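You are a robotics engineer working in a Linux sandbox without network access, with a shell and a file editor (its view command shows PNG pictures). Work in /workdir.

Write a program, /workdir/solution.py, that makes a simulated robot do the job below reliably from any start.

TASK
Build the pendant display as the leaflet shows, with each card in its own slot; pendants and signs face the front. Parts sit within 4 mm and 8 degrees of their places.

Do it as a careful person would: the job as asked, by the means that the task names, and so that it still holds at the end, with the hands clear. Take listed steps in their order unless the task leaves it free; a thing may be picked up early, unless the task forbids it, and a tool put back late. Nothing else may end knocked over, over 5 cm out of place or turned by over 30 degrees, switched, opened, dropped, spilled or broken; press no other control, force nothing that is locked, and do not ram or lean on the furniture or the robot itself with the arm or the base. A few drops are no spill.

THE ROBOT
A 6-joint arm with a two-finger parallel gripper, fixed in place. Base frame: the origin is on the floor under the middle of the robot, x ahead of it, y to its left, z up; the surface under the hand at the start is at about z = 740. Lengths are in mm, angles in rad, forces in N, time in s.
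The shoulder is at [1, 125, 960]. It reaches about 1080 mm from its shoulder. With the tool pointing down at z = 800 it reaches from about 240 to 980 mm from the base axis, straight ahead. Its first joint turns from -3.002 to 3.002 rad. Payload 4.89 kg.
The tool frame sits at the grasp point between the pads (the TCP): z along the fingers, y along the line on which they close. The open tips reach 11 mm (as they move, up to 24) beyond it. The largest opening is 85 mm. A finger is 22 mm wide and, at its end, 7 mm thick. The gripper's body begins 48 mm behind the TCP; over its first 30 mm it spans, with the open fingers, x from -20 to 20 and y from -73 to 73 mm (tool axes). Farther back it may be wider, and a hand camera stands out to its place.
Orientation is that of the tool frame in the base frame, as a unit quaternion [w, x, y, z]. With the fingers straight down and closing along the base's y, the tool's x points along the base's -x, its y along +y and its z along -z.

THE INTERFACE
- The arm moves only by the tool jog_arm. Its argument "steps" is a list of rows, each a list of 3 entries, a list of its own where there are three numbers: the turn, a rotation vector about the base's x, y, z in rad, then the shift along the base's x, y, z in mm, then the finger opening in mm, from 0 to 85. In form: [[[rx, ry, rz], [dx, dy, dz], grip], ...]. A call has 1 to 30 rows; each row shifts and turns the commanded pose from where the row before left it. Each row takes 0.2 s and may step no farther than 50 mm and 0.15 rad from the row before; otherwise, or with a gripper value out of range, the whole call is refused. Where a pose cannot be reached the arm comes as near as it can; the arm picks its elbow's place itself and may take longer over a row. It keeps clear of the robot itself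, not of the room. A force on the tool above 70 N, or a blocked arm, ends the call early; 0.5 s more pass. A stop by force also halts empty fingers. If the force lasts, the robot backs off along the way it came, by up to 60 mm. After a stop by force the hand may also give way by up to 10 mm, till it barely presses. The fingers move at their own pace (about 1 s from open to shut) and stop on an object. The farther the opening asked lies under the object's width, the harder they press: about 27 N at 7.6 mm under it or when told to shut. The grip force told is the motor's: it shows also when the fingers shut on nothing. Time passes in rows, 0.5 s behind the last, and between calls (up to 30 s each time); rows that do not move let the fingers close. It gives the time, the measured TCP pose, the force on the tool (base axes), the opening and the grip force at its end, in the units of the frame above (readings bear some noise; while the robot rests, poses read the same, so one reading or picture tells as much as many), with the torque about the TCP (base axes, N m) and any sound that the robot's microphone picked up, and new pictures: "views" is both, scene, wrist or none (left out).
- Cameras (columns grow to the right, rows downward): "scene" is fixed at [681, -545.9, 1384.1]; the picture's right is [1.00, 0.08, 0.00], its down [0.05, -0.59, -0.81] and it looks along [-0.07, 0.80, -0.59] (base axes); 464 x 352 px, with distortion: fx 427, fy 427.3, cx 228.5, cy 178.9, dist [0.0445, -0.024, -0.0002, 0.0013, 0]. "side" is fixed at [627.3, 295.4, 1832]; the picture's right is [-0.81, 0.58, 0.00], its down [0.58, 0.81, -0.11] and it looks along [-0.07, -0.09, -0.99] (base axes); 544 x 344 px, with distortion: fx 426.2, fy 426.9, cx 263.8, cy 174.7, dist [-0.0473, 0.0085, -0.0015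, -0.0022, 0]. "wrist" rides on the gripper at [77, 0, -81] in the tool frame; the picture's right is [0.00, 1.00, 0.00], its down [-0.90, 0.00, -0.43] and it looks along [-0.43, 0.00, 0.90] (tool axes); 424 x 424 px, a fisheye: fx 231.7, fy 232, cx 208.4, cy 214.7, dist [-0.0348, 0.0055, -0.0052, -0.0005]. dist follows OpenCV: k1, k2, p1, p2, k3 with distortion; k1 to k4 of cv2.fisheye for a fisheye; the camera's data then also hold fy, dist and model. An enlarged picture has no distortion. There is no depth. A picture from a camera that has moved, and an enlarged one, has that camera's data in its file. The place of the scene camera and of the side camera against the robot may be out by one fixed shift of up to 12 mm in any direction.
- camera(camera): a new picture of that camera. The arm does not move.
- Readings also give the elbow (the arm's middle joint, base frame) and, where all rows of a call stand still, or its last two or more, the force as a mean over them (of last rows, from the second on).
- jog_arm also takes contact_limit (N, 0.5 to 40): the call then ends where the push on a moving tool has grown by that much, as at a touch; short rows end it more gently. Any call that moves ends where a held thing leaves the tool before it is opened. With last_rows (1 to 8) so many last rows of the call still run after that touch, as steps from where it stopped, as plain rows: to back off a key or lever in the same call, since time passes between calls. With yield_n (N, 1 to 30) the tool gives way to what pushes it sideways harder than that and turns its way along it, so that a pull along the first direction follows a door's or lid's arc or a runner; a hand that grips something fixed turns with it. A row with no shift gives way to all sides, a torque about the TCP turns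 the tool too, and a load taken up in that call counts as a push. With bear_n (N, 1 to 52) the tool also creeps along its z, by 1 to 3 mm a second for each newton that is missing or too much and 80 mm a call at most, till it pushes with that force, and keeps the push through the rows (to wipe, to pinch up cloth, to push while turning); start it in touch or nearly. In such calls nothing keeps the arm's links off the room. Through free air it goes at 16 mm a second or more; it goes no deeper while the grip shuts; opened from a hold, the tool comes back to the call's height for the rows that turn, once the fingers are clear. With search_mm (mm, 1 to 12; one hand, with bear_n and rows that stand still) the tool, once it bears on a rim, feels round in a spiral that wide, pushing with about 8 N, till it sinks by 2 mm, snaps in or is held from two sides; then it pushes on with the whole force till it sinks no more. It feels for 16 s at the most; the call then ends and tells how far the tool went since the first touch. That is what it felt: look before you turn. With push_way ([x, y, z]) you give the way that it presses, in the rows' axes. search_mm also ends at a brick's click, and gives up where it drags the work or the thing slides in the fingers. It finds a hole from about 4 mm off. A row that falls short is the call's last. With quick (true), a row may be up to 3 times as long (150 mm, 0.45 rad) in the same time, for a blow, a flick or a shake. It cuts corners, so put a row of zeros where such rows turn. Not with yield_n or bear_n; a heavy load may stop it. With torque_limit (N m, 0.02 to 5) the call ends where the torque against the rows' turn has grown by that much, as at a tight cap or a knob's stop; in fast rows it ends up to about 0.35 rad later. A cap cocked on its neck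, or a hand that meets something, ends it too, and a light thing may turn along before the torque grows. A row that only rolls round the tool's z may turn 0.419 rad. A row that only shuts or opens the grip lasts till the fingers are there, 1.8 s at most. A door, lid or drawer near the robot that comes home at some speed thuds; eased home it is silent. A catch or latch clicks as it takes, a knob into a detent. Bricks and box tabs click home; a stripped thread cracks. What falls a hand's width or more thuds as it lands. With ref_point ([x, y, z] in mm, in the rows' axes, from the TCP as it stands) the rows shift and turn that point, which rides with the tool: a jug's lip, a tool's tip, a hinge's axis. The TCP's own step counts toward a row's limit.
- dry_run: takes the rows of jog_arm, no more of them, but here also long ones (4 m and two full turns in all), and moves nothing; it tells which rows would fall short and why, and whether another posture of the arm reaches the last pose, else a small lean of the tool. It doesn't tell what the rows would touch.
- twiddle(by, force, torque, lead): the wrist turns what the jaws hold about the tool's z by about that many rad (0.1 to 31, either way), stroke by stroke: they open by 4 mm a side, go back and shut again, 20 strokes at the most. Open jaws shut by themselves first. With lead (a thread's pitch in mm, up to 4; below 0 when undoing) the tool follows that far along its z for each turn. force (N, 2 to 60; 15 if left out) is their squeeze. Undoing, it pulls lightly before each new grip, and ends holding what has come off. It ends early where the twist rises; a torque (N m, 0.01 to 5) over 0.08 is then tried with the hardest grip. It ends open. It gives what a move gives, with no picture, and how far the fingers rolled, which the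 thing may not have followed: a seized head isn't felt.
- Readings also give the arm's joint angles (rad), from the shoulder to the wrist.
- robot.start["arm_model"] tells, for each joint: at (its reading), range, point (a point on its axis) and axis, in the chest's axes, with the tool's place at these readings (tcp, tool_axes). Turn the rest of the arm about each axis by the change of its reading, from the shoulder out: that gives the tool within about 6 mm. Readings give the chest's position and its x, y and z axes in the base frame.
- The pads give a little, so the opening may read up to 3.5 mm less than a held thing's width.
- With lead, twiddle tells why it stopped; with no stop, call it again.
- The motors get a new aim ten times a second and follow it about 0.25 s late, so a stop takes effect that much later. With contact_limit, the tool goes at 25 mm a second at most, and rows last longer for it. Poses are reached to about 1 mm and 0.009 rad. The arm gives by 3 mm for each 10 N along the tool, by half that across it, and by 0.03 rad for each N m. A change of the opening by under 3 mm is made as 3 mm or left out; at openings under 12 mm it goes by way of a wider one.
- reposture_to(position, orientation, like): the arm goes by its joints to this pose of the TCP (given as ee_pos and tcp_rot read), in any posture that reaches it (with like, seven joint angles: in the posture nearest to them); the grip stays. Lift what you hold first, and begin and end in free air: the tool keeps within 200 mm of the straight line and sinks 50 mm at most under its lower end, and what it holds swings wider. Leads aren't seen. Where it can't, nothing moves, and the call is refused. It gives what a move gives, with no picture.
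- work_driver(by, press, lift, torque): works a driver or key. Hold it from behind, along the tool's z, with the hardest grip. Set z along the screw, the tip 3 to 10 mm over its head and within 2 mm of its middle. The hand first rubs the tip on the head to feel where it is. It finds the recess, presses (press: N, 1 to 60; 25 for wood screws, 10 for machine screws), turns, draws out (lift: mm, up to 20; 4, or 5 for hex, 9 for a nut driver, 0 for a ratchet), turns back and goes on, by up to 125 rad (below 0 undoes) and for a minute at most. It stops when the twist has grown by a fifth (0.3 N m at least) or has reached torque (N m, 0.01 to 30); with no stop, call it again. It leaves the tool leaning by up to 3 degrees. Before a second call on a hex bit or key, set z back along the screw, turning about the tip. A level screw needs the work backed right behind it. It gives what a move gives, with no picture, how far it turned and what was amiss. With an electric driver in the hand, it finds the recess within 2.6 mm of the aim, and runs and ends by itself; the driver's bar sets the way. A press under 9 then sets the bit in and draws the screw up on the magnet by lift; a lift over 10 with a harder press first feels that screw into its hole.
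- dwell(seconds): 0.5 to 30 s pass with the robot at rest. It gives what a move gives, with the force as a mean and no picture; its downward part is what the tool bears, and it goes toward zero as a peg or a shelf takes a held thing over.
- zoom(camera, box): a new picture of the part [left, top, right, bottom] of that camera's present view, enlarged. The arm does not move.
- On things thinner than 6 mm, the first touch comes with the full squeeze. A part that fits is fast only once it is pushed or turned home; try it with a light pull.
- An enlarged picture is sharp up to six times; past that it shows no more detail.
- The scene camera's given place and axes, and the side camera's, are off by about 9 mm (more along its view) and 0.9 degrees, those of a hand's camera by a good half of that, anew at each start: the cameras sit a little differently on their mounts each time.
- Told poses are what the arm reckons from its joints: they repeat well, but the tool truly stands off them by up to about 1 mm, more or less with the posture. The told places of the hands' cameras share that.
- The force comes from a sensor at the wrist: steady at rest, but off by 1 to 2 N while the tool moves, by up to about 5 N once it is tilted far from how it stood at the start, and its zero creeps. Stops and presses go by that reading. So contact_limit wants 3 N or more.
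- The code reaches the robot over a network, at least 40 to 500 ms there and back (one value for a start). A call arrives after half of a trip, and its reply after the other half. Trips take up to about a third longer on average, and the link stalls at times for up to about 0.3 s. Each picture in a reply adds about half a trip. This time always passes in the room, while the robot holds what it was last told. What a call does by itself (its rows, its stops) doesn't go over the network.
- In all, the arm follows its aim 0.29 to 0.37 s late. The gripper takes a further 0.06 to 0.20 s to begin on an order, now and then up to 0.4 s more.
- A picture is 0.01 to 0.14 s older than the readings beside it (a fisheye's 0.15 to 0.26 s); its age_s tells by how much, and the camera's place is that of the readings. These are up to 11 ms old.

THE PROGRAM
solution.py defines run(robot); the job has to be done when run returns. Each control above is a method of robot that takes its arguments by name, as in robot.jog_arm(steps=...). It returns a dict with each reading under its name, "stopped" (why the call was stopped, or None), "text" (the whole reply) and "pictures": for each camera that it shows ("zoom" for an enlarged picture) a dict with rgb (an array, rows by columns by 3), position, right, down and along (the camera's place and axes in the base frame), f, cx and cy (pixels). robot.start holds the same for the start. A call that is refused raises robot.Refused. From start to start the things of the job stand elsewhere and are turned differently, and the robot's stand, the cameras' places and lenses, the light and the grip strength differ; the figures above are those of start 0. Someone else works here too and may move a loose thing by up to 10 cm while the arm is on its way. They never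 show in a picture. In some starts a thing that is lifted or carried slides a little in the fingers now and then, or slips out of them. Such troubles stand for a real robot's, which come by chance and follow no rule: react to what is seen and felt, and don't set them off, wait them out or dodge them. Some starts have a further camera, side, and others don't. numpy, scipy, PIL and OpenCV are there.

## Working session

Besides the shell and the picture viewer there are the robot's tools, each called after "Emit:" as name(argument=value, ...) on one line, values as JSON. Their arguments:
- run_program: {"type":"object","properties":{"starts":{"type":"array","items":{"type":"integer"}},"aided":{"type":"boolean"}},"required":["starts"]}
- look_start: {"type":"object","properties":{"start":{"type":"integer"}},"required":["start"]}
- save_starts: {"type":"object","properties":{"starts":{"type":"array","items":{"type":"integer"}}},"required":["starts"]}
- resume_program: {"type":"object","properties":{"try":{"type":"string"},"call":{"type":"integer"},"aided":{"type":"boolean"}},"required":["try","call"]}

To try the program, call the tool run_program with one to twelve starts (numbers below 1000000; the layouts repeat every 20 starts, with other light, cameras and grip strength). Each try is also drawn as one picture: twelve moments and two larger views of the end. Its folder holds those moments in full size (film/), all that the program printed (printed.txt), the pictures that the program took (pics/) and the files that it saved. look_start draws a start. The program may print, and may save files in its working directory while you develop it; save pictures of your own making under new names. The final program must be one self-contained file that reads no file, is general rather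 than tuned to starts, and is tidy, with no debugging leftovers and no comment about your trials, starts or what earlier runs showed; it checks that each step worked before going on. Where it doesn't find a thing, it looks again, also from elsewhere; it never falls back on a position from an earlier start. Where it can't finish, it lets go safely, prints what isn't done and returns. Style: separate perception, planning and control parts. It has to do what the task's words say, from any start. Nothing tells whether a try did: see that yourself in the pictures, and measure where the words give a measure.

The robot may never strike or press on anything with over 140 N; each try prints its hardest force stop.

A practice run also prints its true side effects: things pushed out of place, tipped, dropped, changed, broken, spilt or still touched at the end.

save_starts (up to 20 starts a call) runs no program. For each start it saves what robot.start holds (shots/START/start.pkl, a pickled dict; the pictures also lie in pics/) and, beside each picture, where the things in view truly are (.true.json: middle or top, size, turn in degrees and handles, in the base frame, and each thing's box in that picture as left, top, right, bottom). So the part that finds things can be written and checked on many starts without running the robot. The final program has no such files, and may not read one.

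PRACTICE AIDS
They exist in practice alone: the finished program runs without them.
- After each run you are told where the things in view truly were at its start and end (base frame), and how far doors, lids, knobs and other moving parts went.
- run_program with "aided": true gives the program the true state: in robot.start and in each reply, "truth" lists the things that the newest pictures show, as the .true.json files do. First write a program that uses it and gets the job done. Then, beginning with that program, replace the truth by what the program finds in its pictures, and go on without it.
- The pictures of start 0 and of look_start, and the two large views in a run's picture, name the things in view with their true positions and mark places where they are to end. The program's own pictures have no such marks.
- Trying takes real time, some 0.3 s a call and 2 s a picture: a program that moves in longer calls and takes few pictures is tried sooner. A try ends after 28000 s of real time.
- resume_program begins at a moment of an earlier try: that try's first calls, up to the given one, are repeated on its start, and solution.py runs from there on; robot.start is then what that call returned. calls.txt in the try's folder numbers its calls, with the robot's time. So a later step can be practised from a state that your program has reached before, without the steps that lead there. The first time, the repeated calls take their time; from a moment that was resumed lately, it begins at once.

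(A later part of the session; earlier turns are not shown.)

```bash
cd /workdir; cat src/37_hunting.py; cat dev/hooks.py dev/lv.py dev/late.py; wc runs/021_start12/notes.txt; cat runs/021_start12/printed.txt | cut -c1-150 | head -60
```

```text
# ======================================================================
# Perception: finding a part that has fallen, whichever way it lies
# ======================================================================

PART_TINTS = {"side": [MATERIALS["dark"], (0.8, -1.6, -1.0)], "rail": [MATERIALS["cream"]],
              "header": [MATERIALS["red"], MATERIALS["paper"]],
              "nameplate": [BRASS, (0.5, -1.2, 0.6), (0.4, -0.3, -1.4)],
              "black": [(0.2, 0.2, -1.5)], "teal": [CARD_TINTS["teal"]], "white": [(0.35, -0.04, 0.6), (0.35, -0.1, -0.2)]}


def strange_clues(view, part, scene):
    """Per pixel, what the known things don't explain: the edges, and how much the colour is the part's."""
    def likeness(seen):
        misses = (seen[..., None, :] - np.array(PART_TINTS[part.name.split()[0]])) / (0.28, 0.6, 0.6)
        return np.exp(-0.5 * (misses ** 2).sum(-1)).max(-1)

    seen, labels = tints(view.smooth, view.table_colour), np.zeros(view.free.shape, np.uint8)
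    scene = sorted(scene, key=lambda body: body.corners[:, 2].max() * (body.shape is not LEAFLET))
    for number, body in enumerate(scene):
        view.paint(labels, inverse(view.camera) @ body.boxes, number + 1)
    expected = np.zeros((len(scene) + 1, 3))
    for number in np.unique(labels[view.free & (labels > 0)]):
        expected[number] = np.median(seen[view.free & (labels == number)], 0)
    change = seen - expected[labels]
    change[..., 2] *= np.where(change[..., 2] < 0, 0.4, 1.0)
    known = np.maximum(np.exp(-0.5 * ((change / (0.15, 0.3, 0.22)) ** 2).sum(-1)), likeness(expected)[labels])
    if part.shape is SIDE:
        known[np.array([False] + [body.shape in (BASE, SIDE) for body in scene])[labels]] = 1
    explained = cv2.morphologyEx(labels, cv2.MORPH_GRADIENT, np.ones((3, 3), np.uint8))
    for body in scene:
        radius = max(2, round(2.6 * view.focal[0] / np.linalg.norm(view.camera[:3, 3] - body.middle)))
        for pixel in view.project(apply(body.pose, Trace(view, body, scene).points)):
            cv2.circle(explained, np.rint(pixel).astype(int).tolist(), radius, 1, -1)
    own = likeness(seen)
    weight = np.array([1] + [0.3 if body.shape is LEAFLET else 1 for body in scene])[labels] * view.free * (explained == 0)
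    edge_weight = weight * (0.3 + 0.7 * cv2.dilate(np.float32(own), np.ones((5, 5), np.uint8)))
    colour = np.float32(own * (1 - known) * weight)
    colour = np.maximum(colour - cv2.GaussianBlur(colour, (0, 0), 30), 0) - 0.3 * (1 - own) * weight
    return np.float32(view.edges * edge_weight[..., None]), np.float32(colour)


def settle(views, part, scene):
    """Fits a part that may lie any way, and gives its support."""
    if part.shape.half[0] > 100:
        search(views, part, scene, np.array([26, 0, 0, 0, 0, 0]), 1.3)
    refine(views, {part: (2, 2, 2, 0.05, 0.05, 0.05)}, scene, blurs=(2.5, 1.5, 1.0, 0.7, 0.5, 0.35))
    return support(views, part, scene)


def fit_fallen(views, part, scene):
    """Fits a part whose pose is roughly known. Gives the support and the fitted part.

    A rail may have rolled over, and its long edges fit in many places; but it can't be sunk into anything solid.
    """
    solids = [body for body in scene if body.shape not in (LEAFLET, *PLATES)]
    ground = np.concatenate([boxes_of(solids), [solids[0].pose @ box(3000, 3000, (-100, 0))]])
    spans = [(4, 4, 4, 0.13 * (part.shape is CARD), 6 / part.shape.half[0] * (part.shape in PLATES), 0)]
    spans += [(4, 10, 10, 0.27, 0.03, 0)] * (part.shape is RAIL)
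    fits = []
    for span, quarter in itertools.product(spans, range(4 if part.shape is RAIL else 1)):
        guess = part.at(part.turned(spin(x=quarter * np.pi / 2)))
        search(views, guess, scene, np.array(span), 2.0)
        fit = settle(views, guess, scene)
        fits.append((fit + 0.05 * min(clearance(guess.boxes, ground) + 3, 0) * (part.shape is RAIL), guess))
    return max(fits, key=lambda fit: fit[0])


class Room:
    """How far each spot near a place is from the known things; inside them, that is below zero."""

    CELL = 4.0

    def __init__(self, bodies, place, reach, table):
        boxes = boxes_of(bodies)
        self.origin = np.array([place[0] - reach, place[1] - reach, table - 5 * self.CELL])
        self.size = np.ceil(np.array([2 * reach, 2 * reach, 240]) / self.CELL).astype(int)
        grid = np.float32(np.moveaxis(np.indices(self.size), 0, -1) * self.CELL + self.origin)
        self.gaps = np.minimum(grid[..., 2] - table, 20)
        for solid, corners in zip(boxes, corners_of(boxes)):
            near = tuple(map(slice, self.cells(corners.min(0) - 20), self.cells(corners.max(0) + 20) + 1))
            half = np.linalg.norm(solid[:3, :3], axis=0)
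            gaps = ((np.abs(apply(inverse(solid), grid[near])) - 1) * half).max(-1)
            self.gaps[near] = np.minimum(self.gaps[near], gaps)
        for body, depth in itertools.product(bodies, np.arange(0, SOCKET, 3)):
            slots = apply(body.pose, body.shape.points[body.shape.depths > 0] - depth * UP)
            self.gaps[tuple(self.cells(slots).T)] = 0

    def cells(self, points):
        return np.clip(np.rint((points - self.origin) / self.CELL), 0, self.size - 1).astype(int)

    def gaps_at(self, points):
        return self.gaps[tuple(np.moveaxis(self.cells(points), -1, 0))]

    def oddness(self, points):
        """How far each set of points is from resting on something: sunk into it, or afloat."""
        gaps = self.gaps_at(points)
        return 0.3 * np.maximum(-gaps - 2, 0).mean(1) + 0.02 * np.maximum(gaps.min(1) - 6, 0)


class Hunt:
    """A search by many guesses, each of which climbs towards what the pictures show."""

    def __init__(self, views, part, scene, table, spread):
        self.views, self.part, self.scene, self.table, self.spread = views, part, scene, table, spread
        shape = part.shape
        self.clues = [strange_clues(view, part, scene) for view in views]
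        self.room = Room(scene, part.middle, 2.5 * spread + 150, table)
        self.random = np.random.default_rng(len(views))
        self.half = shape.half
        inner = self.random.uniform(np.maximum(shape.low, -120), np.minimum(shape.high, 120), (400, 3))
        inside = np.any([(np.abs(apply(inverse(b), inner)) < 1).all(1) for b in shape.boxes], 0)
        order = self.random.permutation(np.flatnonzero((shape.depths == 0) & (shape.radii == 0)))
        self.inner, self.rims = inner[inside] - shape.middle, shape.points[order] - shape.middle
        self.tangents = shape.tangents[order]

    def rate(self, turns, middles, count, cell):
        """How well each guess fits, going by that many points on its edges and in its body."""
        points = np.r_[self.inner[:count], self.rims[:count], self.rims[:count] + self.tangents[:count]]
        faces = self.half.prod() / self.half
        clues = []
        for view, images in zip(self.views, self.clues):
            scale = view.focal[0] / np.linalg.norm(view.camera[:3, 3] - middles.mean(0))
            clues.append([cv2.GaussianBlur(image, (0, 0), max(0.5 * cell * scale, 0.5)) for image in images])
        scores = []
        for first in range(0, len(turns), 10000):
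            axes, places = turns[first:first + 10000], middles[first:first + 10000]
            placed, score = points @ axes.transpose(0, 2, 1) + places[:, None], 0
            for view, (edges, colour) in zip(self.views, clues):
                inner, rims, ahead = np.split(view.lens(np.float32(apply(inverse(view.camera), placed))), 3, 1)
                area = np.abs(np.einsum("ni,nij->nj", unit(places - view.camera[:3, 3]), axes)) @ faces / faces.max()
                score += view.sample(inner, colour).mean(1) * np.sqrt(area)
                score -= (view.sample(rims, edges) * doubled(unit(ahead - rims))).sum(2).mean(1) * (1.5 + cell / 3)
            astray = ((places - self.part.middle)[:, :2] ** 2).sum(1) / self.spread ** 2
            scores.append(score / len(self.views) - self.room.oddness(placed[:, :2 * count]) - 0.05 * astray)
        return np.concatenate(scores)

    def likely_spots(self, count):
        """Spots near where the part was last, mostly those that show its colour from all sides."""
        places = self.random.normal(self.part.middle, 1.6 * self.spread, (600, 500, 3))
        places[..., 2] = self.table + self.random.exponential(50, places.shape[:2])
        colour = np.mean([view.sample(view.project(places), clue[1]) for view, clue in zip(self.views, self.clues)], 0)
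        weights = ((np.maximum(colour, 0) + 0.03) ** 3 * (self.room.gaps_at(places) > -3)).ravel().astype(float)
        return self.random.choice(places.reshape(-1, 3), count, p=weights / weights.sum())

    def guesses(self, count):
        """Poses in which the part may have come to rest."""
        def mostly(usual, chance, other):
            return np.where(self.random.random(count) < chance, usual, other)

        anyhow = self.random.uniform(-np.pi, np.pi, (3, count))
        quarters = self.random.integers(4, size=(2, count)) * np.pi / 2
        tumbled = mostly(quarters[0] * (self.part.shape in (SIDE, CARD)), 0.6, anyhow[1] / 2)
        angles = [mostly(self.random.normal(heading(self.part.pose), 0.4, count), 0.5, anyhow[0]),
                  mostly(mostly(0, 0.5, self.random.normal(0, 0.2, count)), 0.75, tumbled),
                  mostly(quarters[1], 0.65, anyhow[2])]
        turns = Rotation.from_euler("ZYX", np.transpose(angles)).as_matrix()
        middles = self.likely_spots(count) - np.einsum("nij,nj->ni", turns, self.random.choice(self.inner, count))
        middles[::3] = self.random.normal(self.part.middle, self.spread, middles[::3].shape)
        lowest = (turns[:, 2] @ (self.part.shape.corners - self.part.shape.middle).T).min(1)
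        middles[:, 2] = self.table - lowest + mostly(mostly(0, 0.5, BOARD), 0.75, self.random.uniform(0, 110, count))
        return turns, middles

    def climb(self, turns, middles, cell, tries=30):
        """Replaces each guess by the best of some near it. Gives the new guesses and their scores."""
        levers = np.hypot(np.roll(self.half, 1), np.roll(self.half, 2))
        moves = self.random.normal(0, cell, (len(turns), tries, 6)) / np.r_[0.7, 0.7, 0.7, 0.7 * levers]
        moves *= self.random.random(moves.shape) < 0.4
        moves[:, 0] = 0
        places = (middles[:, None] + moves[..., :3] @ turns.transpose(0, 2, 1)).reshape(-1, 3)
        axes = np.repeat(turns, tries, 0) @ Rotation.from_rotvec(moves[..., 3:].reshape(-1, 3)).as_matrix()
        scores = self.rate(axes, places, 48, cell).reshape(-1, tries)
        best = scores.argmax(1) + np.arange(len(turns)) * tries
        return axes[best], places[best], scores.max(1)

    def varied(self, turns, middles, scores, count):
        """The best guesses, of which no two lie in nearly the same place."""
        order = np.argsort(-scores)
        cells = np.c_[np.floor(middles / 20), np.rint(1.5 * turns).reshape(-1, 9)]
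        firsts = np.unique(cells[order], axis=0, return_index=True)[1]
        best = order[np.sort(firsts)[:count]]
        return turns[best], middles[best], scores[best]

    def run(self, hints=()):
        """The likeliest poses of the part, the best first; hints are poses that are weighed as well."""
        turns, middles = self.guesses(300000)
        for count, keep in ((8, 25000), (40, 400)):
            turns, middles, scores = self.varied(turns, middles, self.rate(turns, middles, count, 8), keep)
        for cell, keep in ((8, 300), (6, 200), (5, 150), (4, 100), (3, 80), (2, 60), (1.5, 40), (1, 24)):
            for _ in range(3):
                turns, middles, scores = self.climb(turns, middles, cell)
            turns, middles, scores = self.varied(turns, middles, scores, keep)
        frames = [pose(middle, turn_of(turn)) @ shift(*-self.part.shape.middle) for turn, middle in zip(turns, middles)]
        fits = []
        for score, frame in zip(list(scores) + [scores[0]] * len(hints), frames + list(hints)):
            guess = self.part.at(frame)
            fits.append((score + 1.5 * settle(self.views, guess, self.scene), guess))
        note("hunt", [(round(s, 2), g.middle.round().tolist()) for s, g in sorted(fits, key=lambda fit: -fit[0])[:3]])  # dev
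        return [guess for _, guess in sorted(fits, key=lambda fit: -fit[0])]


# ---------------------------------------------------------------- dev hooks
import pickle, traceback
np.set_printoptions(precision=3, suppress=True, linewidth=200)
NOTES, LOG, CALLS = [], [], [0]
ORDER = lambda seats: seats


def note(*a):
    NOTES.append("[%d|%d] " % (CALLS[0], len(LOG) - 1) + " ".join(str(x) for x in a).replace("np.float64", "").replace("np.float32", ""))


_run, _Builder = run, Builder


class Spy:
    def __init__(self, robot):
        self.robot, self.start, self.Refused, self.builder, self.last = robot, robot.start, robot.Refused, None, {}

    def __getattr__(self, name):
        def call(**k):
            r = getattr(self.robot, name)(**k)
            CALLS[0] += 1
            for p in r["pictures"].values():
                b = self.builder
                bodies = [(x.name, [n for n, s in globals().items() if s is x.shape][0], x.pose.copy()) for x in b.world.bodies()]
                LOG.append(dict(p, rgb=cv2.imencode(".png", p["rgb"])[1], call=CALLS[0], mount=b.pilot.mount, opening=b.pilot.opening,
                                bodies=bodies, held=b.pilot.held.name if b.pilot.held else None, grasp=b.pilot.grasp, truth=r.get("truth")))
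            return r
        return call


def run(robot):
    spy = Spy(robot)
    global Builder

    class Builder(_Builder):
        def __init__(self, robot):
            super().__init__(robot)
            spy.builder = self
    try:
        _run(spy)
    except BaseException as e:
        note("CRASH", traceback.format_exc()[-900:])
        print("CRASH", repr(e))
    open("notes.txt", "w").write("\n".join(NOTES) + "\n")
    pickle.dump(LOG, open("log.pkl", "wb"))


import builtins
def print(*a):
    if not str(a[0]).endswith(": x."):
        builtins.print(*[str(x)[:90] for x in a])
# usage: lv.py rundir "indices" cols scale [o]  (o: overlay the bodies as logged with the NEXT picture, p: as logged with this one)
exec(open('/workdir/dev/load.py').read())
def load(d):
    L=pickle.load(open(d+'/log.pkl','rb'))
    for e in L: e['rgb']=cv2.imdecode(e['rgb'],1)
    return L
def bodies(e): return [Body(n,globals()[s],p) for n,s,p in e['bodies']]
def vw(e): return View(e,e['mount'],e['opening'])
if __name__=='__main__' and len(sys.argv)>4:
    L=load(sys.argv[1]); idx=[i for i in eval(sys.argv[2]) if i<len(L)]; k=float(sys.argv[4]); ims=[]
    for i in idx:
        if len(sys.argv)>5:
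            j=i
            if sys.argv[5]=='o':
                while j<len(L)-1 and L[j]['call']-L[i]['call']==j-i: j+=1
            ims.append(overlay(vw(L[i]),bodies(L[j]),k=k))
        else: ims.append(cv2.resize(bright(L[i]['rgb']),None,fx=k,fy=k,interpolation=cv2.INTER_CUBIC if k>1 else cv2.INTER_AREA))
    show([np.ascontiguousarray(i[::-1,::-1]) for i in ims],'/workdir/tmp/a.png',int(sys.argv[3]),1,idx,br=False)

CHANCE.update(side=0, rail=0, card=0.4, header=0, nameplate=0)
LATE = 1.0
 1222 13272 84558 runs/021_start12/notes.txt
white round card: the part slipped out of the fingers.
white round card: the black ring card met something over its place.
white round card: the black diamond card is not where it was.
white round card: the black round card is not where it was.
white round card: the black bar card is not where it was.
white round card: the rail is not where it was.
white round card: the white round card is not under the fingertips.
white round card: the black round card is not where it was.
white round card: the teal ring card is not where it was.
top rail: the black diamond card is not under the fingertips.
top rail: the black ring card is not where it was.
top rail: the black round card is not where it was.
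The middle rail has to wait: it can't be found.
The black ring card has to wait: what carries it is not in place.
top rail: the rail is not where it was.
top rail: the rail is not where it was.
top rail: the rail is not where it was.
teal bar card: the black diamond card is not where it was.
The teal bar card has to wait: there is no room to grip the rail.
The teal ring card has to wait: there is no room to grip the rail.
The teal diamond card has to wait: there is no room to grip the rail.
The teal round card has to wait: there is no room to grip the rail.
The white bar card has to wait: there is no room to grip the rail.
The white ring card has to wait: there is no room to grip the rail.
The white diamond card has to wait: there is no room to grip the rail.
The header has to wait: there is no room to grip the rail.
The nameplate has to wait: there is no room to grip the rail.
The teal bar card has to wait: there is no room to grip the rail.
The teal ring card has to wait: there is no room to grip the rail.
Not in place: top rail, black ring card, black diamond card, black round card, black bar c
```

```bash
cd /workdir; grep -n -E "MOVE|DRAG|TROUBLE|FAILED|DROP|drop|hunt|examine" runs/021_start12/notes.txt | cut -c1-190 | sed -n 15,110p
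```

```text
169:[223|86] TROUBLE x
172:[237|94] hunt [((2.48), [601.0, 164.0, 743.0]), ((2.44), [601.0, 164.0, 742.0]), ((2.36), [601.0, 164.0, 742.0])]
173:[242|96] examine black diamond card [(0.75)] [-0.092 -0.181  0.426 -0.011  0.003 -0.003]
178:[242|96] MOVE black diamond card black diamond card 2.6 Place [-21.92  -21.92   19.      0.729   1.76    1.76 ] [ 0.    21.682 48.     1.209 -1.209  1.209] 44 0.0
193:[267|102] examine black diamond card [(0.9)] [ 0.273  0.015  1.948 -0.01  -0.003  0.001]
198:[267|102] MOVE black diamond card black diamond card 17.6 Seat [-30.  41.  80.   0.   0.   0.] [-0.    23.051 49.473  1.76   1.76  -0.729] 44 0.0
222:[300|111] examine black diamond card [(0.89)] [-0.068  0.427  0.499  0.01   0.003 -0.001]
230:[303|112] MOVE black diamond card black diamond card 17.5 Place [ 0.    31.    19.     1.571  0.     0.   ] [ 0.    20.267 15.05   0.41   0.41  -1.532] 44 0.87
246:[326|118] examine black diamond card [(0.7)] [ 0.914  1.113  4.649 -0.007 -0.004 -0.   ]
251:[326|118] MOVE black diamond card black diamond card 17.8 Seat [-30.  41.  80.   0.   0.   0.] [-0.    23.051 49.473  1.76   1.76  -0.729] 44 0.0
271:[351|124] MOVE black round card black round card 0.2 Seat [30. 41. 80.  0.  0.  0.] [-0.     0.    74.124  0.     3.142  0.   ] 2.0 0.0
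277:[361|126] DROP black round card [(586.388), (264.644), (914.703), (0.002), (-0.007), (-2.277)] 20 23
278:[361|126] TROUBLE x
282:[375|134] hunt [((1.71), [550.0, 215.0, 762.0]), ((1.7), [550.0, 215.0, 762.0]), ((1.67), [550.0, 215.0, 762.0])]
283:[380|136] examine black round card [(0.82)] [-0.051 -0.483  0.553 -0.01   0.009  0.03 ]
288:[380|136] DRAG black round card -7.396401537922227 [553.63  212.971 788.423  -0.805  -2.509  -0.216] [ 44.72  -32.018   0.   ]
292:[393|138] examine black round card [(0.24)] [ 3.935 -0.813 -6.029 -0.038  0.003  0.004]
295:[405|146] hunt [((2.31), [557.0, 211.0, 762.0]), ((2.31), [557.0, 211.0, 762.0]), ((2.25), [557.0, 211.0, 762.0])]
296:[411|148] examine black round card [(0.78)] [ 0.482  0.171 -0.171 -0.008  0.    -0.011]
301:[411|148] MOVE black round card black round card 9.2 Place [-31.      0.     19.      1.209   1.209   1.209] [-6.271 20.793 31.     1.553  0.274  0.274] 62 0.0
313:[436|154] examine black round card [(0.86)] [ 0.698  2.848  1.065 -0.006  0.005  0.   ]
318:[436|154] MOVE black round card black round card 17.7 Seat [30. 41. 80.  0.  0.  0.] [-0.    23.051 49.473  1.76   1.76  -0.729] 44 0.0
339:[466|162] examine black round card [(0.74)] [-1.106  2.275  1.243  0.047  0.017  0.013]
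347:[469|163] MOVE black round card black round card 17.2 Place [ 0.    31.    19.     1.571  0.     0.   ] [ 0.    20.267 -4.95   0.41   0.41  -1.532] 44 0.87
371:[496|171] examine black round card [(0.84)] [-0.13   3.355  3.765 -0.001 -0.012 -0.002]
376:[496|171] MOVE black round card black round card 18.0 Seat [30. 41. 80.  0.  0.  0.] [-0.    23.051 49.473  1.76   1.76  -0.729] 44 0.0
396:[521|177] MOVE black bar card black bar card 0.2 Seat [90. 41. 80.  0.  0.  0.] [-0.     0.    74.124  0.     3.142  0.   ] 2.0 0.0
420:[545|183] MOVE teal bar card teal bar card 0.2 Seat [-90.   5.  58.   0.   0.   0.] [-0.     0.    74.124  0.     3.142  0.   ] 2.0 0.0
437:[563|188] MOVE teal ring card teal ring card 0.2 Seat [-30.   5.  58.   0.   0.   0.] [-0.     0.    74.124  0.     3.142  0.   ] 2.0 0.0
454:[581|193] MOVE teal diamond card teal diamond card 0.2 Seat [30.  5. 58.  0.  0.  0.] [-0.     0.    74.124  0.     3.142  0.   ] 2.0 0.0
471:[599|198] MOVE teal round card teal round card 0.2 Seat [90.  5. 58.  0.  0.  0.] [-0.     0.    74.124  0.     3.142  0.   ] 2.0 0.0
477:[609|200] DROP teal round card [(506.328), (259.374), (907.829), (0.01), (-0.004), (-2.335)] 21 23
478:[609|200] TROUBLE x
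482:[623|208] hunt [((1.29), [475.0, 290.0, 801.0]), ((0.63), [499.0, 265.0, 826.0]), ((0.56), [707.0, 154.0, 774.0])]
483:[628|210] examine teal round card [(0.88)] [ 0.151 -0.105  0.162  0.005 -0.005 -0.009]
488:[628|210] MOVE teal round card teal round card 5.6 Place [ -0.    -31.     19.      0.      2.221   2.221] [ 0.    23.259 30.2    1.08   1.08  -1.287] 44 0.0
501:[651|216] examine teal round card [(0.82)] [ 0.554  2.663 -0.232  0.001  0.    -0.009]
506:[651|216] MOVE teal round card teal round card 20.0 Place [-72.    -62.      4.      0.      0.      3.142] [-0.    23.051 63.473  1.76   1.76  -0.729] 44 0.0
519:[677|222] examine teal round card [(0.78)] [-0.294  2.353  2.18   0.081  0.006  0.01 ]
524:[677|222] MOVE teal round card teal round card 0.2 Seat [90.  5. 58.  0.  0.  0.] [-0.     0.    74.124  0.     3.142  0.   ] 2.0 0.0
544:[698|228] MOVE white round card white round card 0.2 Seat [-90. -31.  36.   0.   0.   0.] [-0.     0.    74.124  0.     3.142  0.   ] 2.0 0.0
550:[708|230] DROP white round card [(639.985), (361.894), (901.439), (-0.002), (0.005), (-2.086)] 18 23
551:[708|230] TROUBLE x
554:[722|238] hunt [((1.69), [675.0, 354.0, 796.0]), ((1.56), [676.0, 353.0, 797.0]), ((1.55), [676.0, 353.0, 797.0])]
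556:[728|240] examine white round card [(0.87)] [ 0.367 -2.984 -6.023 -0.024  0.002  0.003]
561:[728|240] MOVE white round card black ring card 1.7 Place [-72.    -62.      4.      0.      0.      3.142] [-0.     0.    74.124  0.     3.142  0.   ] 2.0 0.0
568:[737|242] TROUBLE the part slipped out of the fingers
572:[751|250] hunt [((1.44), [658.0, 362.0, 856.0]), ((1.38), [658.0, 362.0, 856.0]), ((1.3), [659.0, 362.0, 857.0])]
574:[756|252] examine black ring card [(0.82)] [ 0.293 -0.097  0.336  0.014 -0.003 -0.003]
579:[756|252] MOVE white round card black ring card 2.8 Place [-72. -62.   4.   0.   0.   0.] [ 4.189 -0.    75.667 -3.13   0.     0.274] 2.0 0.0
589:[766|255] TROUBLE the black ring card met something over its place
597:[775|258] TROUBLE the black ring card met something over its place
598:[777|258] TROUBLE the black ring card met something over its place
603:[790|262] examine black ring card [(0.5)] [-6.117  4.287  0.467 -0.072  0.053  0.02 ]
607:[803|270] hunt [((1.46), [609.0, 333.0, 780.0]), ((1.44), [609.0, 333.0, 780.0]), ((1.44), [609.0, 333.0, 780.0])]
609:[808|272] examine black ring card [(0.85)] [-2.346  1.174 -0.292  0.017  0.011 -0.002]
614:[808|272] MOVE white round card black diamond card 1.7 Place [-72.     42.      4.      0.      0.      3.142] [-0.     0.    74.124  0.     3.142  0.   ] 2.0 0.0
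616:[810|273] TROUBLE the black diamond card is not where it was
620:[821|277] examine black diamond card [(0.27)] [-5.541 -1.958  9.456 -0.039  0.014  0.046]
624:[834|285] hunt [((1.16), [612.0, 327.0, 783.0]), ((1.14), [612.0, 327.0, 783.0]), ((1.13), [607.0, 336.0, 778.0])]
626:[839|287] examine black diamond card [(0.73)] [1.315 3.116 0.525 0.011 0.056 0.008]
631:[839|287] MOVE white round card black round card 1.7 Place [ 0.    42.     4.     0.     0.     3.142] [ 0.    -0.    74.124 -3.142  0.     0.   ] 2.0 0.0
633:[841|288] TROUBLE the black round card is not where it was
638:[852|292] examine black round card [(0.2)] [-5.464  1.947  8.359  0.097  0.011  0.057]
642:[865|300] hunt [((0.72), [793.0, 141.0, 774.0]), ((0.58), [553.0, 292.0, 771.0]), ((0.55), [551.0, 290.0, 787.0])]
644:[871|302] examine black round card [(0.25)] [ 1.748 -1.031 -1.53   0.116 -0.     0.012]
645:[871|302] hunt [((1.17), [603.0, 325.0, 785.0]), ((1.03), [541.0, 325.0, 769.0]), ((0.93), [560.0, 295.0, 782.0])]
647:[876|304] examine black round card [(0.55)] [-1.432  3.337  7.343  0.084 -0.079 -0.096]
652:[876|304] MOVE white round card black bar card 3.8 Place [72.    42.     4.     0.     0.     3.142] [-4.189  0.    75.667  0.     2.967  0.   ] 2.0 0.0
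654:[879|305] TROUBLE the black bar card is not where it was
659:[890|309] examine black bar card [(0.17)] [ 0.447  1.325  3.34  -0.122 -0.032 -0.012]
664:[903|317] hunt [((0.66), [522.0, 248.0, 809.0]), ((0.58), [512.0, 238.0, 796.0]), ((0.53), [515.0, 234.0, 794.0])]
665:[908|319] examine black bar card [(0.51)] [-0.795  1.339 -4.057  0.088  0.032 -0.058]
666:[908|319] hunt [((0.86), [504.0, 258.0, 830.0]), ((0.83), [510.0, 266.0, 840.0]), ((0.82), [506.0, 257.0, 832.0])]
667:[914|321] examine black bar card [(0.39)] [ 0.918 -3.206 -1.536 -0.177 -0.077  0.143]
668:[919|323] examine black bar card [(0.45)] [ 0.079  0.788 -1.928 -0.069  0.026 -0.035]
673:[930|329] hunt [((1.01), [519.0, 256.0, 787.0]), ((0.98), [495.0, 279.0, 785.0]), ((0.94), [496.0, 279.0, 786.0])]
674:[935|331] examine black bar card [(0.47)] [ 5.386  0.794  1.931 -0.09  -0.103 -0.045]
675:[935|331] hunt [((1.07), [730.0, 117.0, 798.0]), ((1.0), [723.0, 108.0, 788.0]), ((0.96), [504.0, 271.0, 836.0])]
676:[940|333] examine black bar card [(0.58)] [-1.342 -1.523 -2.653 -0.088  0.027  0.02 ]
681:[940|333] MOVE white round card rail 4.6 Place [ 0.     0.    18.     0.     0.     3.142] [30.    -0.    32.931 -3.142  0.     0.   ] 24.0 0.0
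682:[944|334] TROUBLE the rail is not where it was
685:[955|338] examine rail [(0.39)] [  2.491 -18.989  14.066  -1.811   0.022  -0.02 ]
689:[964|342] hunt [((1.45), [554.0, 337.0, 776.0]), ((1.45), [563.0, 345.0, 777.0]), ((1.43), [555.0, 342.0, 772.0])]
690:[969|344] examine rail [(0.38)] [14.588 -0.985 -0.442 -0.024  0.001 -0.005]
691:[975|346] examine rail [(0.34)] [ -0.03  -18.787  15.264  -1.325  -0.001  -0.003]
695:[982|349] hunt [((1.52), [543.0, 353.0, 764.0]), ((1.43), [556.0, 337.0, 777.0]), ((1.38), [568.0, 348.0, 777.0])]
696:[989|351] examine rail [(0.11)] [-18.851  -6.978  17.701  -2.011   0.043   0.027]
697:[994|353] examine rail [(0.23)] [ -4.152 -19.092   9.761  -1.439  -0.004  -0.   ]
701:[1002|356] hunt [((1.13), [473.0, 81.0, 750.0]), ((1.1), [452.0, 104.0, 751.0]), ((1.1), [509.0, 44.0, 754.0])]
702:[1008|358] examine rail [(0.29)] [ -7.758 -14.379  -0.206  -1.426   0.011  -0.02 ]
703:[1014|360] examine rail [(0.44)] [ -4.249 -14.503  -1.281  -1.323   0.004  -0.01 ]
704:[1014|360] DRAG white round card -15.177896691506284 [672.901 356.975 844.93    2.979   0.996  -0.   ] [ 48.119 -63.911   0.   ]
705:[1019|360] TROUBLE the white round card is not under the fingertips
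709:[1030|364] examine white round card [(0.2)] [-1.971  1.074  1.167 -0.13   0.     0.088]
713:[1043|372] hunt [((2.47), [667.0, 363.0, 763.0]), ((2.44), [667.0, 363.0, 763.0]), ((2.44), [667.0, 363.0, 763.0])]
```

```bash
cd /workdir; sed -n 550,625p runs/021_start12/notes.txt | cut -c1-170; python3 dev/lv.py runs/021_start12 "[239,240,241,242,251,252,253,254,255,256,258,259,260,261,273]" 5 0.75 p
```

```text
[708|230] DROP white round card [(639.985), (361.894), (901.439), (-0.002), (0.005), (-2.086)] 18 23
[708|230] TROUBLE x
[722|238] base 0.77 [ 0.166 -0.147 -0.124  0.    -0.    -0.002]
[722|238] rack 0.9 [ 0.47  -0.037 -0.651 -0.     0.    -0.001]
[722|238] hunt [((1.69), [675.0, 354.0, 796.0]), ((1.56), [676.0, 353.0, 797.0]), ((1.55), [676.0, 353.0, 797.0])]
[728|240] base 0.75 [-0.389  0.092  0.783 -0.    -0.    -0.001]
[728|240] examine white round card [(0.87)] [ 0.367 -2.984 -6.023 -0.024  0.002  0.003]
[728|240] orient -0.713 0.008 [-0.  -0.1 -1. ]
[728|240] orient 0.0 -0.028 [ 0.   0.1 -1. ]
[728|240] orient -0.776 -0.008 [ 0.  -0.1  1. ]
[728|240] orient 0.0 0.028 [-0.   0.1  1. ]
[728|240] MOVE white round card black ring card 1.7 Place [-72.    -62.      4.      0.      0.      3.142] [-0.     0.    74.124  0.     3.142  0.   ] 2.0 0.0
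[731|241] base 0.7 [-0.228 -0.149  0.822  0.     0.     0.002]
[731|241] pick black ring card [-0.321 -0.577  0.82  -0.013 -0.     0.013]
[733|242] base 0.69 [ 0.024  0.429  0.015  0.    -0.     0.   ]
[733|242] pick black ring card [ 0.027  0.693  0.027  0.006 -0.     0.002]
[735|242] grip 1.9 [0.1 1.1 0.2]
[737|242] STOP stopped in row 4: the held thing left the tool; the comman [ 0.6  0.1 -0.4]
[737|242] TROUBLE the part slipped out of the fingers
[751|250] base 0.76 [ 0.569 -0.245 -1.701  0.    -0.    -0.001]
[751|250] tray 0.88 [-0.313  0.12   0.19   0.    -0.     0.   ]
[751|250] rack 0.91 [ 0.082 -0.008  0.224 -0.     0.    -0.001]
[751|250] hunt [((1.44), [658.0, 362.0, 856.0]), ((1.38), [658.0, 362.0, 856.0]), ((1.3), [659.0, 362.0, 857.0])]
[756|252] base 0.74 [-0.28  -0.321  0.53   0.     0.    -0.001]
[756|252] examine black ring card [(0.82)] [ 0.293 -0.097  0.336  0.014 -0.003 -0.003]
[756|252] orient 0.748 0.029 [0.2 0.  1. ]
[756|252] orient -0.711 -0.01 [-0.2 -0.   1. ]
[756|252] orient -0.272 -0.029 [-0.2  0.  -1. ]
[756|252] orient -0.517 0.01 [ 0.2 -0.  -1. ]
[756|252] MOVE white round card black ring card 2.8 Place [-72. -62.   4.   0.   0.   0.] [ 4.189 -0.    75.667 -3.13   0.     0.274] 2.0 0.0
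[758|253] base 0.75 [ 0.593  0.297  1.02   0.     0.    -0.   ]
[758|253] pick black ring card [ 0.785  1.159  0.905  0.017 -0.    -0.003]
[760|254] base 0.71 [-0.193  0.008 -0.15   0.     0.     0.001]
[760|254] pick black ring card [-0.265 -1.903 -0.077 -0.028  0.    -0.007]
[762|254] grip 1.9 [0.9 0.7 0.3]
[765|255] rack 0.71 [ 0.118  0.799  0.228 -0.     0.     0.   ]
[765|255] held 0.44 [ 0.001  0.135 -0.    -0.     0.    -0.   ]
[765|255] miss 0.89 [  0.193  -0.791 132.237  -0.005  -0.001  -0.005]
[766|255] STOP stopped in row 30: the force on the tool changed by as muc [0.  0.2 0.7]
[766|255] TROUBLE the black ring card met something over its place
[772|257] base 0.54 [ 0.021  0.097 -0.629 -0.    -0.     0.   ]
[772|257] base 0.45 [-0.004 -0.004 -0.093 -0.    -0.    -0.001]
[772|257] rack 0.78 [-0.536 -0.811  0.024 -0.    -0.     0.001]
[774|258] rack 0.61 [0.288 0.284 0.15  0.    0.    0.   ]
[774|258] held 0.91 [-0.     0.051 -0.     0.002 -0.    -0.003]
[774|258] miss 1.1 [-0.319 -1.075 26.768 -0.     0.     0.002]
[775|258] STOP stopped in row 4: the force on the tool changed by as much [0.1 0.1 0.9]
[775|258] TROUBLE the black ring card met something over its place
[777|258] TROUBLE the black ring card met something over its place
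[779|258] STOP stopped in row 18: the force on the tool changed by as muc [0.5 0.9 0. ]
[785|260] base 0.64 [-0.011 -0.005 -0.608 -0.    -0.    -0.001]
[785|260] base 0.55 [-0.051  0.073  0.128 -0.    -0.     0.   ]
[790|262] base 0.61 [-0.583 -0.092  0.203  0.     0.     0.   ]
[790|262] examine black ring card [(0.5)] [-6.117  4.287  0.467 -0.072  0.053  0.02 ]
[803|270] base 0.65 [ 0.282 -0.01  -0.299  0.    -0.     0.   ]
[803|270] tray 0.88 [ 0.188  0.047  0.022  0.    -0.     0.001]
[803|270] rack 0.8 [ 0.002 -0.158 -0.217 -0.     0.    -0.002]
[803|270] hunt [((1.46), [609.0, 333.0, 780.0]), ((1.44), [609.0, 333.0, 780.0]), ((1.44), [609.0, 333.0, 780.0])]
[808|272] base 0.59 [ 0.019 -0.195  0.829  0.    -0.     0.001]
[808|272] examine black ring card [(0.85)] [-2.346  1.174 -0.292  0.017  0.011 -0.002]
[808|272] orient 0.0 0.005 [ 1.   0.3 -0. ]
[808|272] orient -0.711 -0.001 [-1.  -0.3 -0. ]
[808|272] orient 0.0 -0.005 [-1.   0.3  0. ]
[808|272] orient -0.688 0.001 [ 1.  -0.3  0. ]
[808|272] MOVE white round card black diamond card 1.7 Place [-72.     42.      4.      0.      0.      3.142] [-0.     0.    74.124  0.     3.142  0.   ] 2.0 0.0
[810|273] base 0.62 [-0.475  0.264  0.057  0.     0.     0.003]
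[810|273] TROUBLE the black diamond card is not where it was
[816|275] base 0.63 [ 0.518 -0.013 -0.632 -0.     0.    -0.003]
[816|275] base 0.56 [-0.061 -0.016  0.037 -0.     0.    -0.   ]
[821|277] base 0.47 [-0.511 -0.158 -0.257 -0.     0.     0.   ]
[821|277] examine black diamond card [(0.27)] [-5.541 -1.958  9.456 -0.039  0.014  0.046]
[834|285] base 0.65 [ 0.084  0.051 -0.448 -0.    -0.    -0.   ]
[834|285] base 0.57 [-0.157  0.017 -0.094 -0.    -0.    -0.   ]
[834|285] rack 0.8 [ 0.127  0.189 -0.422 -0.     0.     0.   ]
[834|285] hunt [((1.16), [612.0, 327.0, 783.0]), ((1.14), [612.0, 327.0, 783.0]), ((1.13), [607.0, 336.0, 778.0])]
[839|287] base 0.56 [-0.299  0.043  0.59   0.     0.     0.001]
```

View /workdir/tmp/a.png

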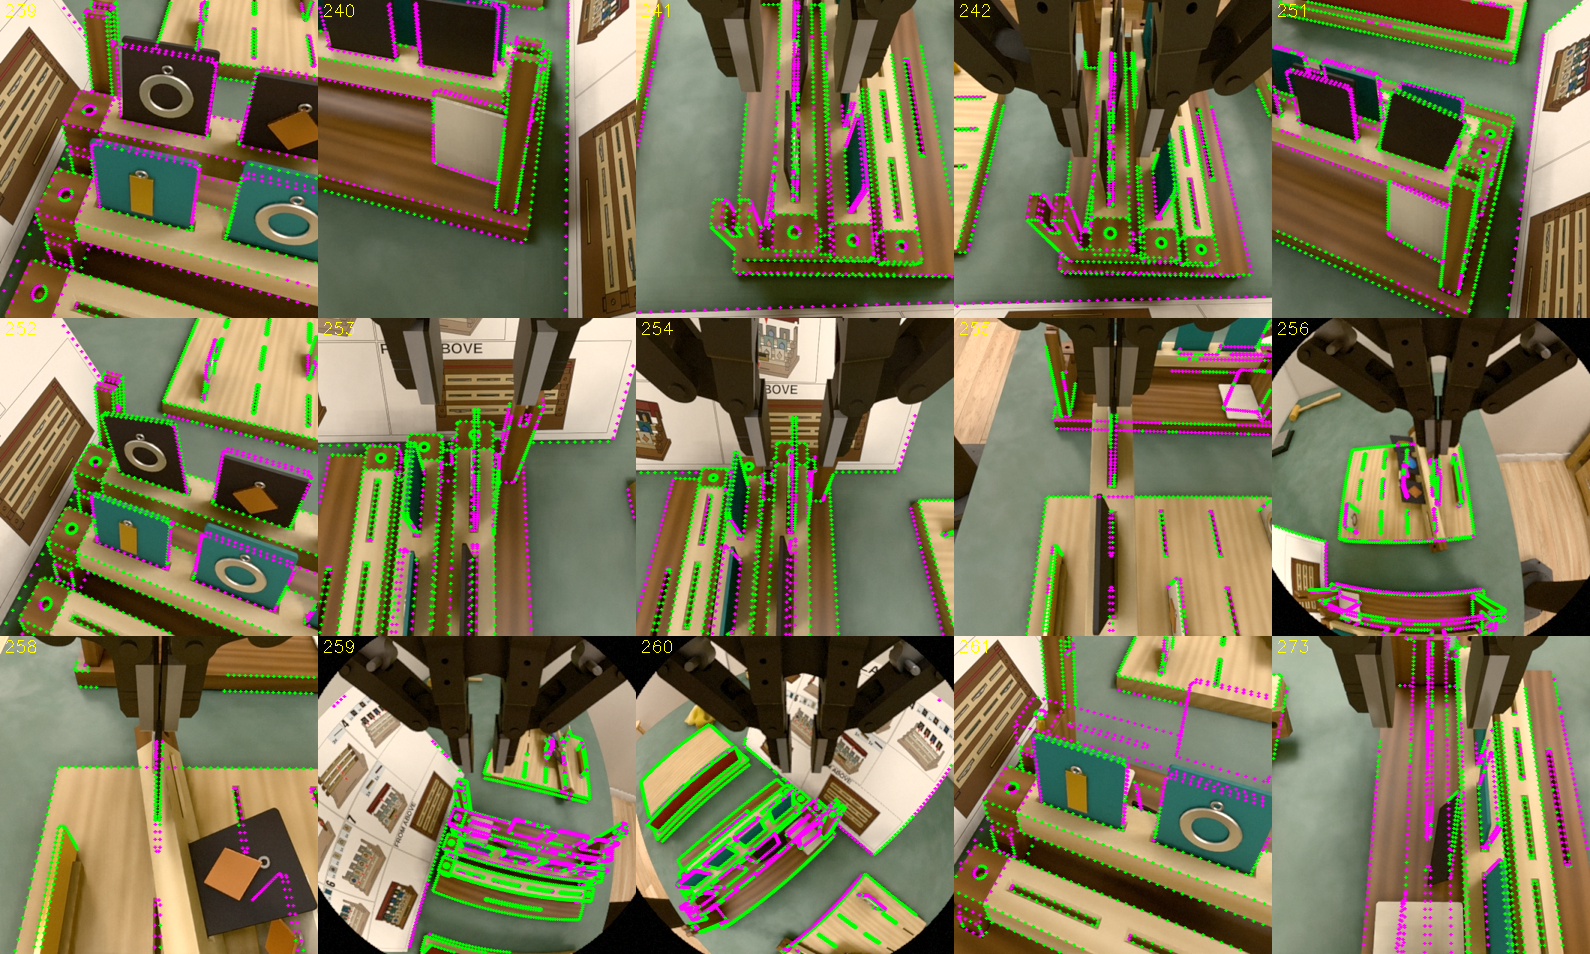

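```bash
cd /workdir; cat src/25_leaflet.py; cat dev/inject.py
```

```text
# ======================================================================
# The leaflet: which part goes where, in the order of its steps
# ======================================================================

CARD_ROWS = (("top", "black", ("ring", "diamond", "round", "bar")),
             ("middle", "teal", ("bar", "ring", "diamond", "round")),
             ("bottom", "white", ("round", "bar", "ring", "diamond")))


class Place:
    """Where a part can be set down: its pose on a board, and how deep it engages there.

    Where the hand can't take the part all the way, short leads from there to the pose in which it is let go.
    """

    steepest = 66 * DEG     # how far the tool may lean
    spare = 12.0            # how much wider than the part the fingers open
    carriers = ()           # the seats whose parts carry this one

    def __init__(self, board, frame, depth=0.0, short=np.eye(4), cost=0.0):
        self.board, self.frame, self.depth, self.short, self.cost = board, frame, depth, short, cost
        self.leeway = min(0.54 * depth, depth - 3.3)    # a part that stops no higher than this is in

    @property
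    def pose(self):
        return self.board.pose @ self.frame

    @property
    def handover(self):
        return self.pose @ self.short

    @property
    def way(self):
        """The line along which the part comes down."""
        return UP


class Seat(Place):
    """A part's place in the display, where other seats' parts may carry it.

    Where the hand has no room to set it upright, the part goes in leaning forward and only part of the way.
    """

    def __init__(self, name, kind, base, frame, depth, carriers=(), lean=0.0):
        engaged = min(depth, 5.5) if lean else depth
        super().__init__(base, frame, engaged, shift(z=depth - engaged + 2) @ spin(x=lean) @ shift(z=-2))
        self.name, self.kind, self.carriers, self.part = name, kind, carriers, None
        self.steepest = (50 if kind.endswith("card") else 25) * DEG

    @property
    def pose(self):
        """Where the part belongs, going by how its carriers truly stand."""
        frames = [seat.part.pose @ inverse(seat.frame) for seat in self.carriers] or [self.board.pose]
        left, right = apply(frames[0] @ self.frame, (-GROOVE_X, 0, 0)), apply(frames[-1] @ self.frame, (GROOVE_X, 0, 0))
        middle = np.r_[(left + right)[:2] / 2, (self.board.pose @ self.frame)[2, 3]]
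        return level(middle, bearing(right - left))

    @property
    def way(self):
        return self.handover[:3, 2]

    @property
    def ready(self):
        """Whether the seat is empty and its carriers are in place."""
        return not self.part and all(seat.part for seat in self.carriers)

    def takes(self, part):
        """Notes whether a part, as it has been seen, sits in this seat, and tells so. A rail may lie either way round."""
        goal = part.at(self.pose)
        if part.shape is RAIL and part.pose[:3, 0] @ goal.pose[:3, 0] < 0:
            part.pose = part.turned(spin(z=np.pi))
        near = np.linalg.norm(part.middle - goal.middle) < (3.8 if part.shape in PLATES else 2.8)
        straight = np.linalg.norm(step_between(part.pose, goal.pose)[3:]) < (10 if part.shape in PLATES else 1.5) * DEG
        even = abs(part.pose[2, 0]) * part.shape.half[0] < 1.5
        self.part = part if part.name == self.kind and near and straight and even else None
        if self.part:
            play = 0.7 * (part.shape is RAIL)
            part.pose = goal.pose @ shift(np.clip((inverse(goal.pose) @ part.pose)[0, 3], -play, play))
        return self.part is part


def leaflet_seats(base):
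    foot = BOARD - GROOVE
    sides = [Seat(name + " side", "side", base, level((x, GROOVE_Y, foot), np.pi / 2), GROOVE)
             for name, x in (("left", -GROOVE_X), ("right", GROOVE_X))]
    for side in sides:      # a side whose low end catches on the rim tips in the fingers, so it is aimed away from that
        side.short = shift(x=0.5)
    rails = {name: Seat(name + " rail", "rail", base, shift(0, GROOVE_Y + y, foot + z), PEG, sides)
             for name, (y, z) in zip(("bottom", "middle", "top"), STEPS)}
    cards = [Seat(f"{colour} {pendant} card", f"{colour} {pendant} card", base,
                  rails[row].frame @ shift(x, 0, BOARD - SOCKET), SOCKET, [rails[row]])
             for row, colour, pendants in CARD_ROWS for x, pendant in zip(SLOT_X, pendants)]
    header = Seat("header", "header", base, shift(0, GROOVE_Y + FORK_X, foot + FORK_FLOOR - NOTCH),
                  FORK_TOP - FORK_FLOOR + NOTCH, sides)
    header.leeway = NOTCH - 4.5
    nameplate = Seat("nameplate", "nameplate", base, shift(0, NAME_SLOT_Y, BOARD - NAME_SLOT), NAME_SLOT, lean=9 * DEG)
    nameplate.spare = 7.0
    return sides + list(rails.values()) + cards + [header, nameplate]


class World:
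    """What stands where, as last seen. A thing that has not been found has no pose."""

    def __init__(self):
        self.table = TABLE_HEIGHT
        self.base, self.tray, self.rack = self.boards = Body("base", BASE), Body("tray", TRAY), Body("rack", RACK)
        self.leaflet = Body("leaflet", LEAFLET)
        self.parts = []
        self.seats = leaflet_seats(self.base)

    def forget(self):
        self.parts = []
        for body in self.bodies():
            body.pose = None

    @property
    def built(self):
        return [seat.part for seat in self.seats if seat.part]

    @property
    def loose(self):
        return [part for part in self.parts if part.pose is not None and part not in self.built]

    def bodies(self, without=()):
        return [b for b in [*self.boards, self.leaflet, *self.parts] if b.pose is not None and b not in without]

    def board_under(self, part):
        """The board that a part's middle is over, if any."""
        for board in self.boards:
            if (np.abs(apply(inverse(board.pose), part.middle)[:2]) < board.shape.half[:2]).all():
                return board
        return None

    def holder(self, part):
        """The board on which a part stands, if it is a plate on edge."""
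        return self.board_under(part) if part.shape in PLATES and abs(part.pose[2, 1]) < 0.3 else None

    def in_slot(self, part):
        """Whether a part reaches into a board or a rail."""
        slotted = [body for body in self.bodies([part]) if body in self.boards or body.shape is RAIL]
        return clearance(part.boxes, boxes_of(slotted)) < -3.5

    def plumb(self, part):
        """The pose that a part takes when the fingers close on it: a plate that leans in a slot is set straight."""
        lean = (10 if self.in_slot(part) else 4) * DEG
        if part.shape not in PLATES or part.pose[2, 2] < np.cos(lean) or abs(part.pose[2, 0]) > 0.02:
            return part.pose
        return level(apply(part.pose, (0, 0, SOCKET / 2)), heading(part.pose)) @ shift(z=-SOCKET / 2)

    def riders(self, board, without=()):
        return [part for part in self.bodies(without) if part in self.parts and self.board_under(part) is board]

    def slot_of(self, part):
        """The place of a card that stands in the rack, or of the header in the tray, whichever way round; else None."""
        board, slots = {CARD: (self.rack, RACK_SLOTS), HEADER: (self.tray, [(0, LONG_SLOT_Y)])}.get(part.shape, (None, []))
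        places = [Place(board, shift(*slot, BOARD - SOCKET) @ stood(part.shape, flip)) for slot in slots for flip in FLIPS]
        return next((place for place in places if part.distance_to(place.pose) < 11), None)

    def put(self, part, frame, clearly):
        """Notes where a loose part has been seen: maybe in a slot of the rack or, if clearly so, in its seat."""
        seen = part.at(frame)
        slot, sunk = self.slot_of(seen), self.table + BOARD * bool(self.board_under(seen)) - seen.corners[:, 2].min()
        part.pose = part.likely = slot.pose if slot else shift(z=sunk * (0 < sunk < 3)) @ frame
        any(seat.takes(part) for seat in self.seats if clearly and seat.ready and seat.kind == part.name)

    def unseat(self, part):
        for seat in self.seats:
            seat.part = None if seat.part is part else seat.part

    def orphans(self):
        """Empties the seats whose carriers are gone, and gives the parts that were in them."""
        parts = []
        for seat in self.seats:
            if seat.part and not all(carrier.part for carrier in seat.carriers):
                parts.append(seat.part)
                seat.part = None
        return parts

    def load(self, part):
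        """The parts that this one carries, at first or second hand, in the order in which they were put on."""
        parts = [part]
        for seat in self.seats:
            if seat.part and any(carrier.part in parts for carrier in seat.carriers):
                parts.append(seat.part)
        return parts[1:]

    def in_the_way(self, part):
        """Whether a loose part lies where the display is built."""
        return clearance(part.boxes, self.base.pose @ box(145, 85, (BOARD + 8, 200))[None]) < 0

    def ceiling(self, without=()):
        return max(body.corners[:, 2].max() for body in self.bodies([self.leaflet, *without]))

    def obstacles(self, without=(), floor=0.0):
        """The boxes of all things, and one for everything up to floor above the table."""
        slab = box(3000, 3000, (self.table - 100, self.table + floor))
        return np.concatenate([slab[None]] + [body.boxes for body in self.bodies(without)])


# ---------------------------------------------------------------- dev: injected slips
CHANCE = {"side": 0.5, "rail": 0.4, "header": 1.0, "nameplate": 1.0, "card": 0.15}
LATE = 0.2
_fly = Pilot.fly
_rng = []
_seen = set()


def fly(self, route):
    if not _rng:
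        _rng.append(np.random.default_rng(int(self.wide.rgb.sum())))
    rng, part = _rng[0], self.held
    if part and id(part) not in _seen:
        _seen.add(id(part))
        if rng.random() < CHANCE.get(part.name.split()[-1], 0):
            n = min(max(int(rng.uniform(0.75, 1.1) * len(route)), 1), len(route)) if rng.random() < LATE else min(int(rng.integers(4, 16)), len(route))
            rows, last, wide = [], self.aim, min(self.held_width + 25.0, 85)
            for i, f in enumerate(route[:n]):
                st = step_between(last, f); last = f
                rows.append([st[3:].tolist(), st[:3].tolist(), 0.0 if i < n - 2 else wide])
            rows += [[[0, 0, 0], [0, 0, 0], wide]] * 2
            for i in range(0, len(rows), 30):
                self.reading = self.robot.jog_arm(steps=rows[i:i + 30])
            self.aim = self.tool
            self.reading = self.robot.jog_arm(steps=[[[0, 0, 0], [0, 0, 0], wide]] * 2)
            note("DROP", part.name, list(twist(self.tool @ inverse(self.grasp)).round(3)), n, len(route))
            raise Slip("x")
    _fly(self, route)


Pilot.fly = fly
```

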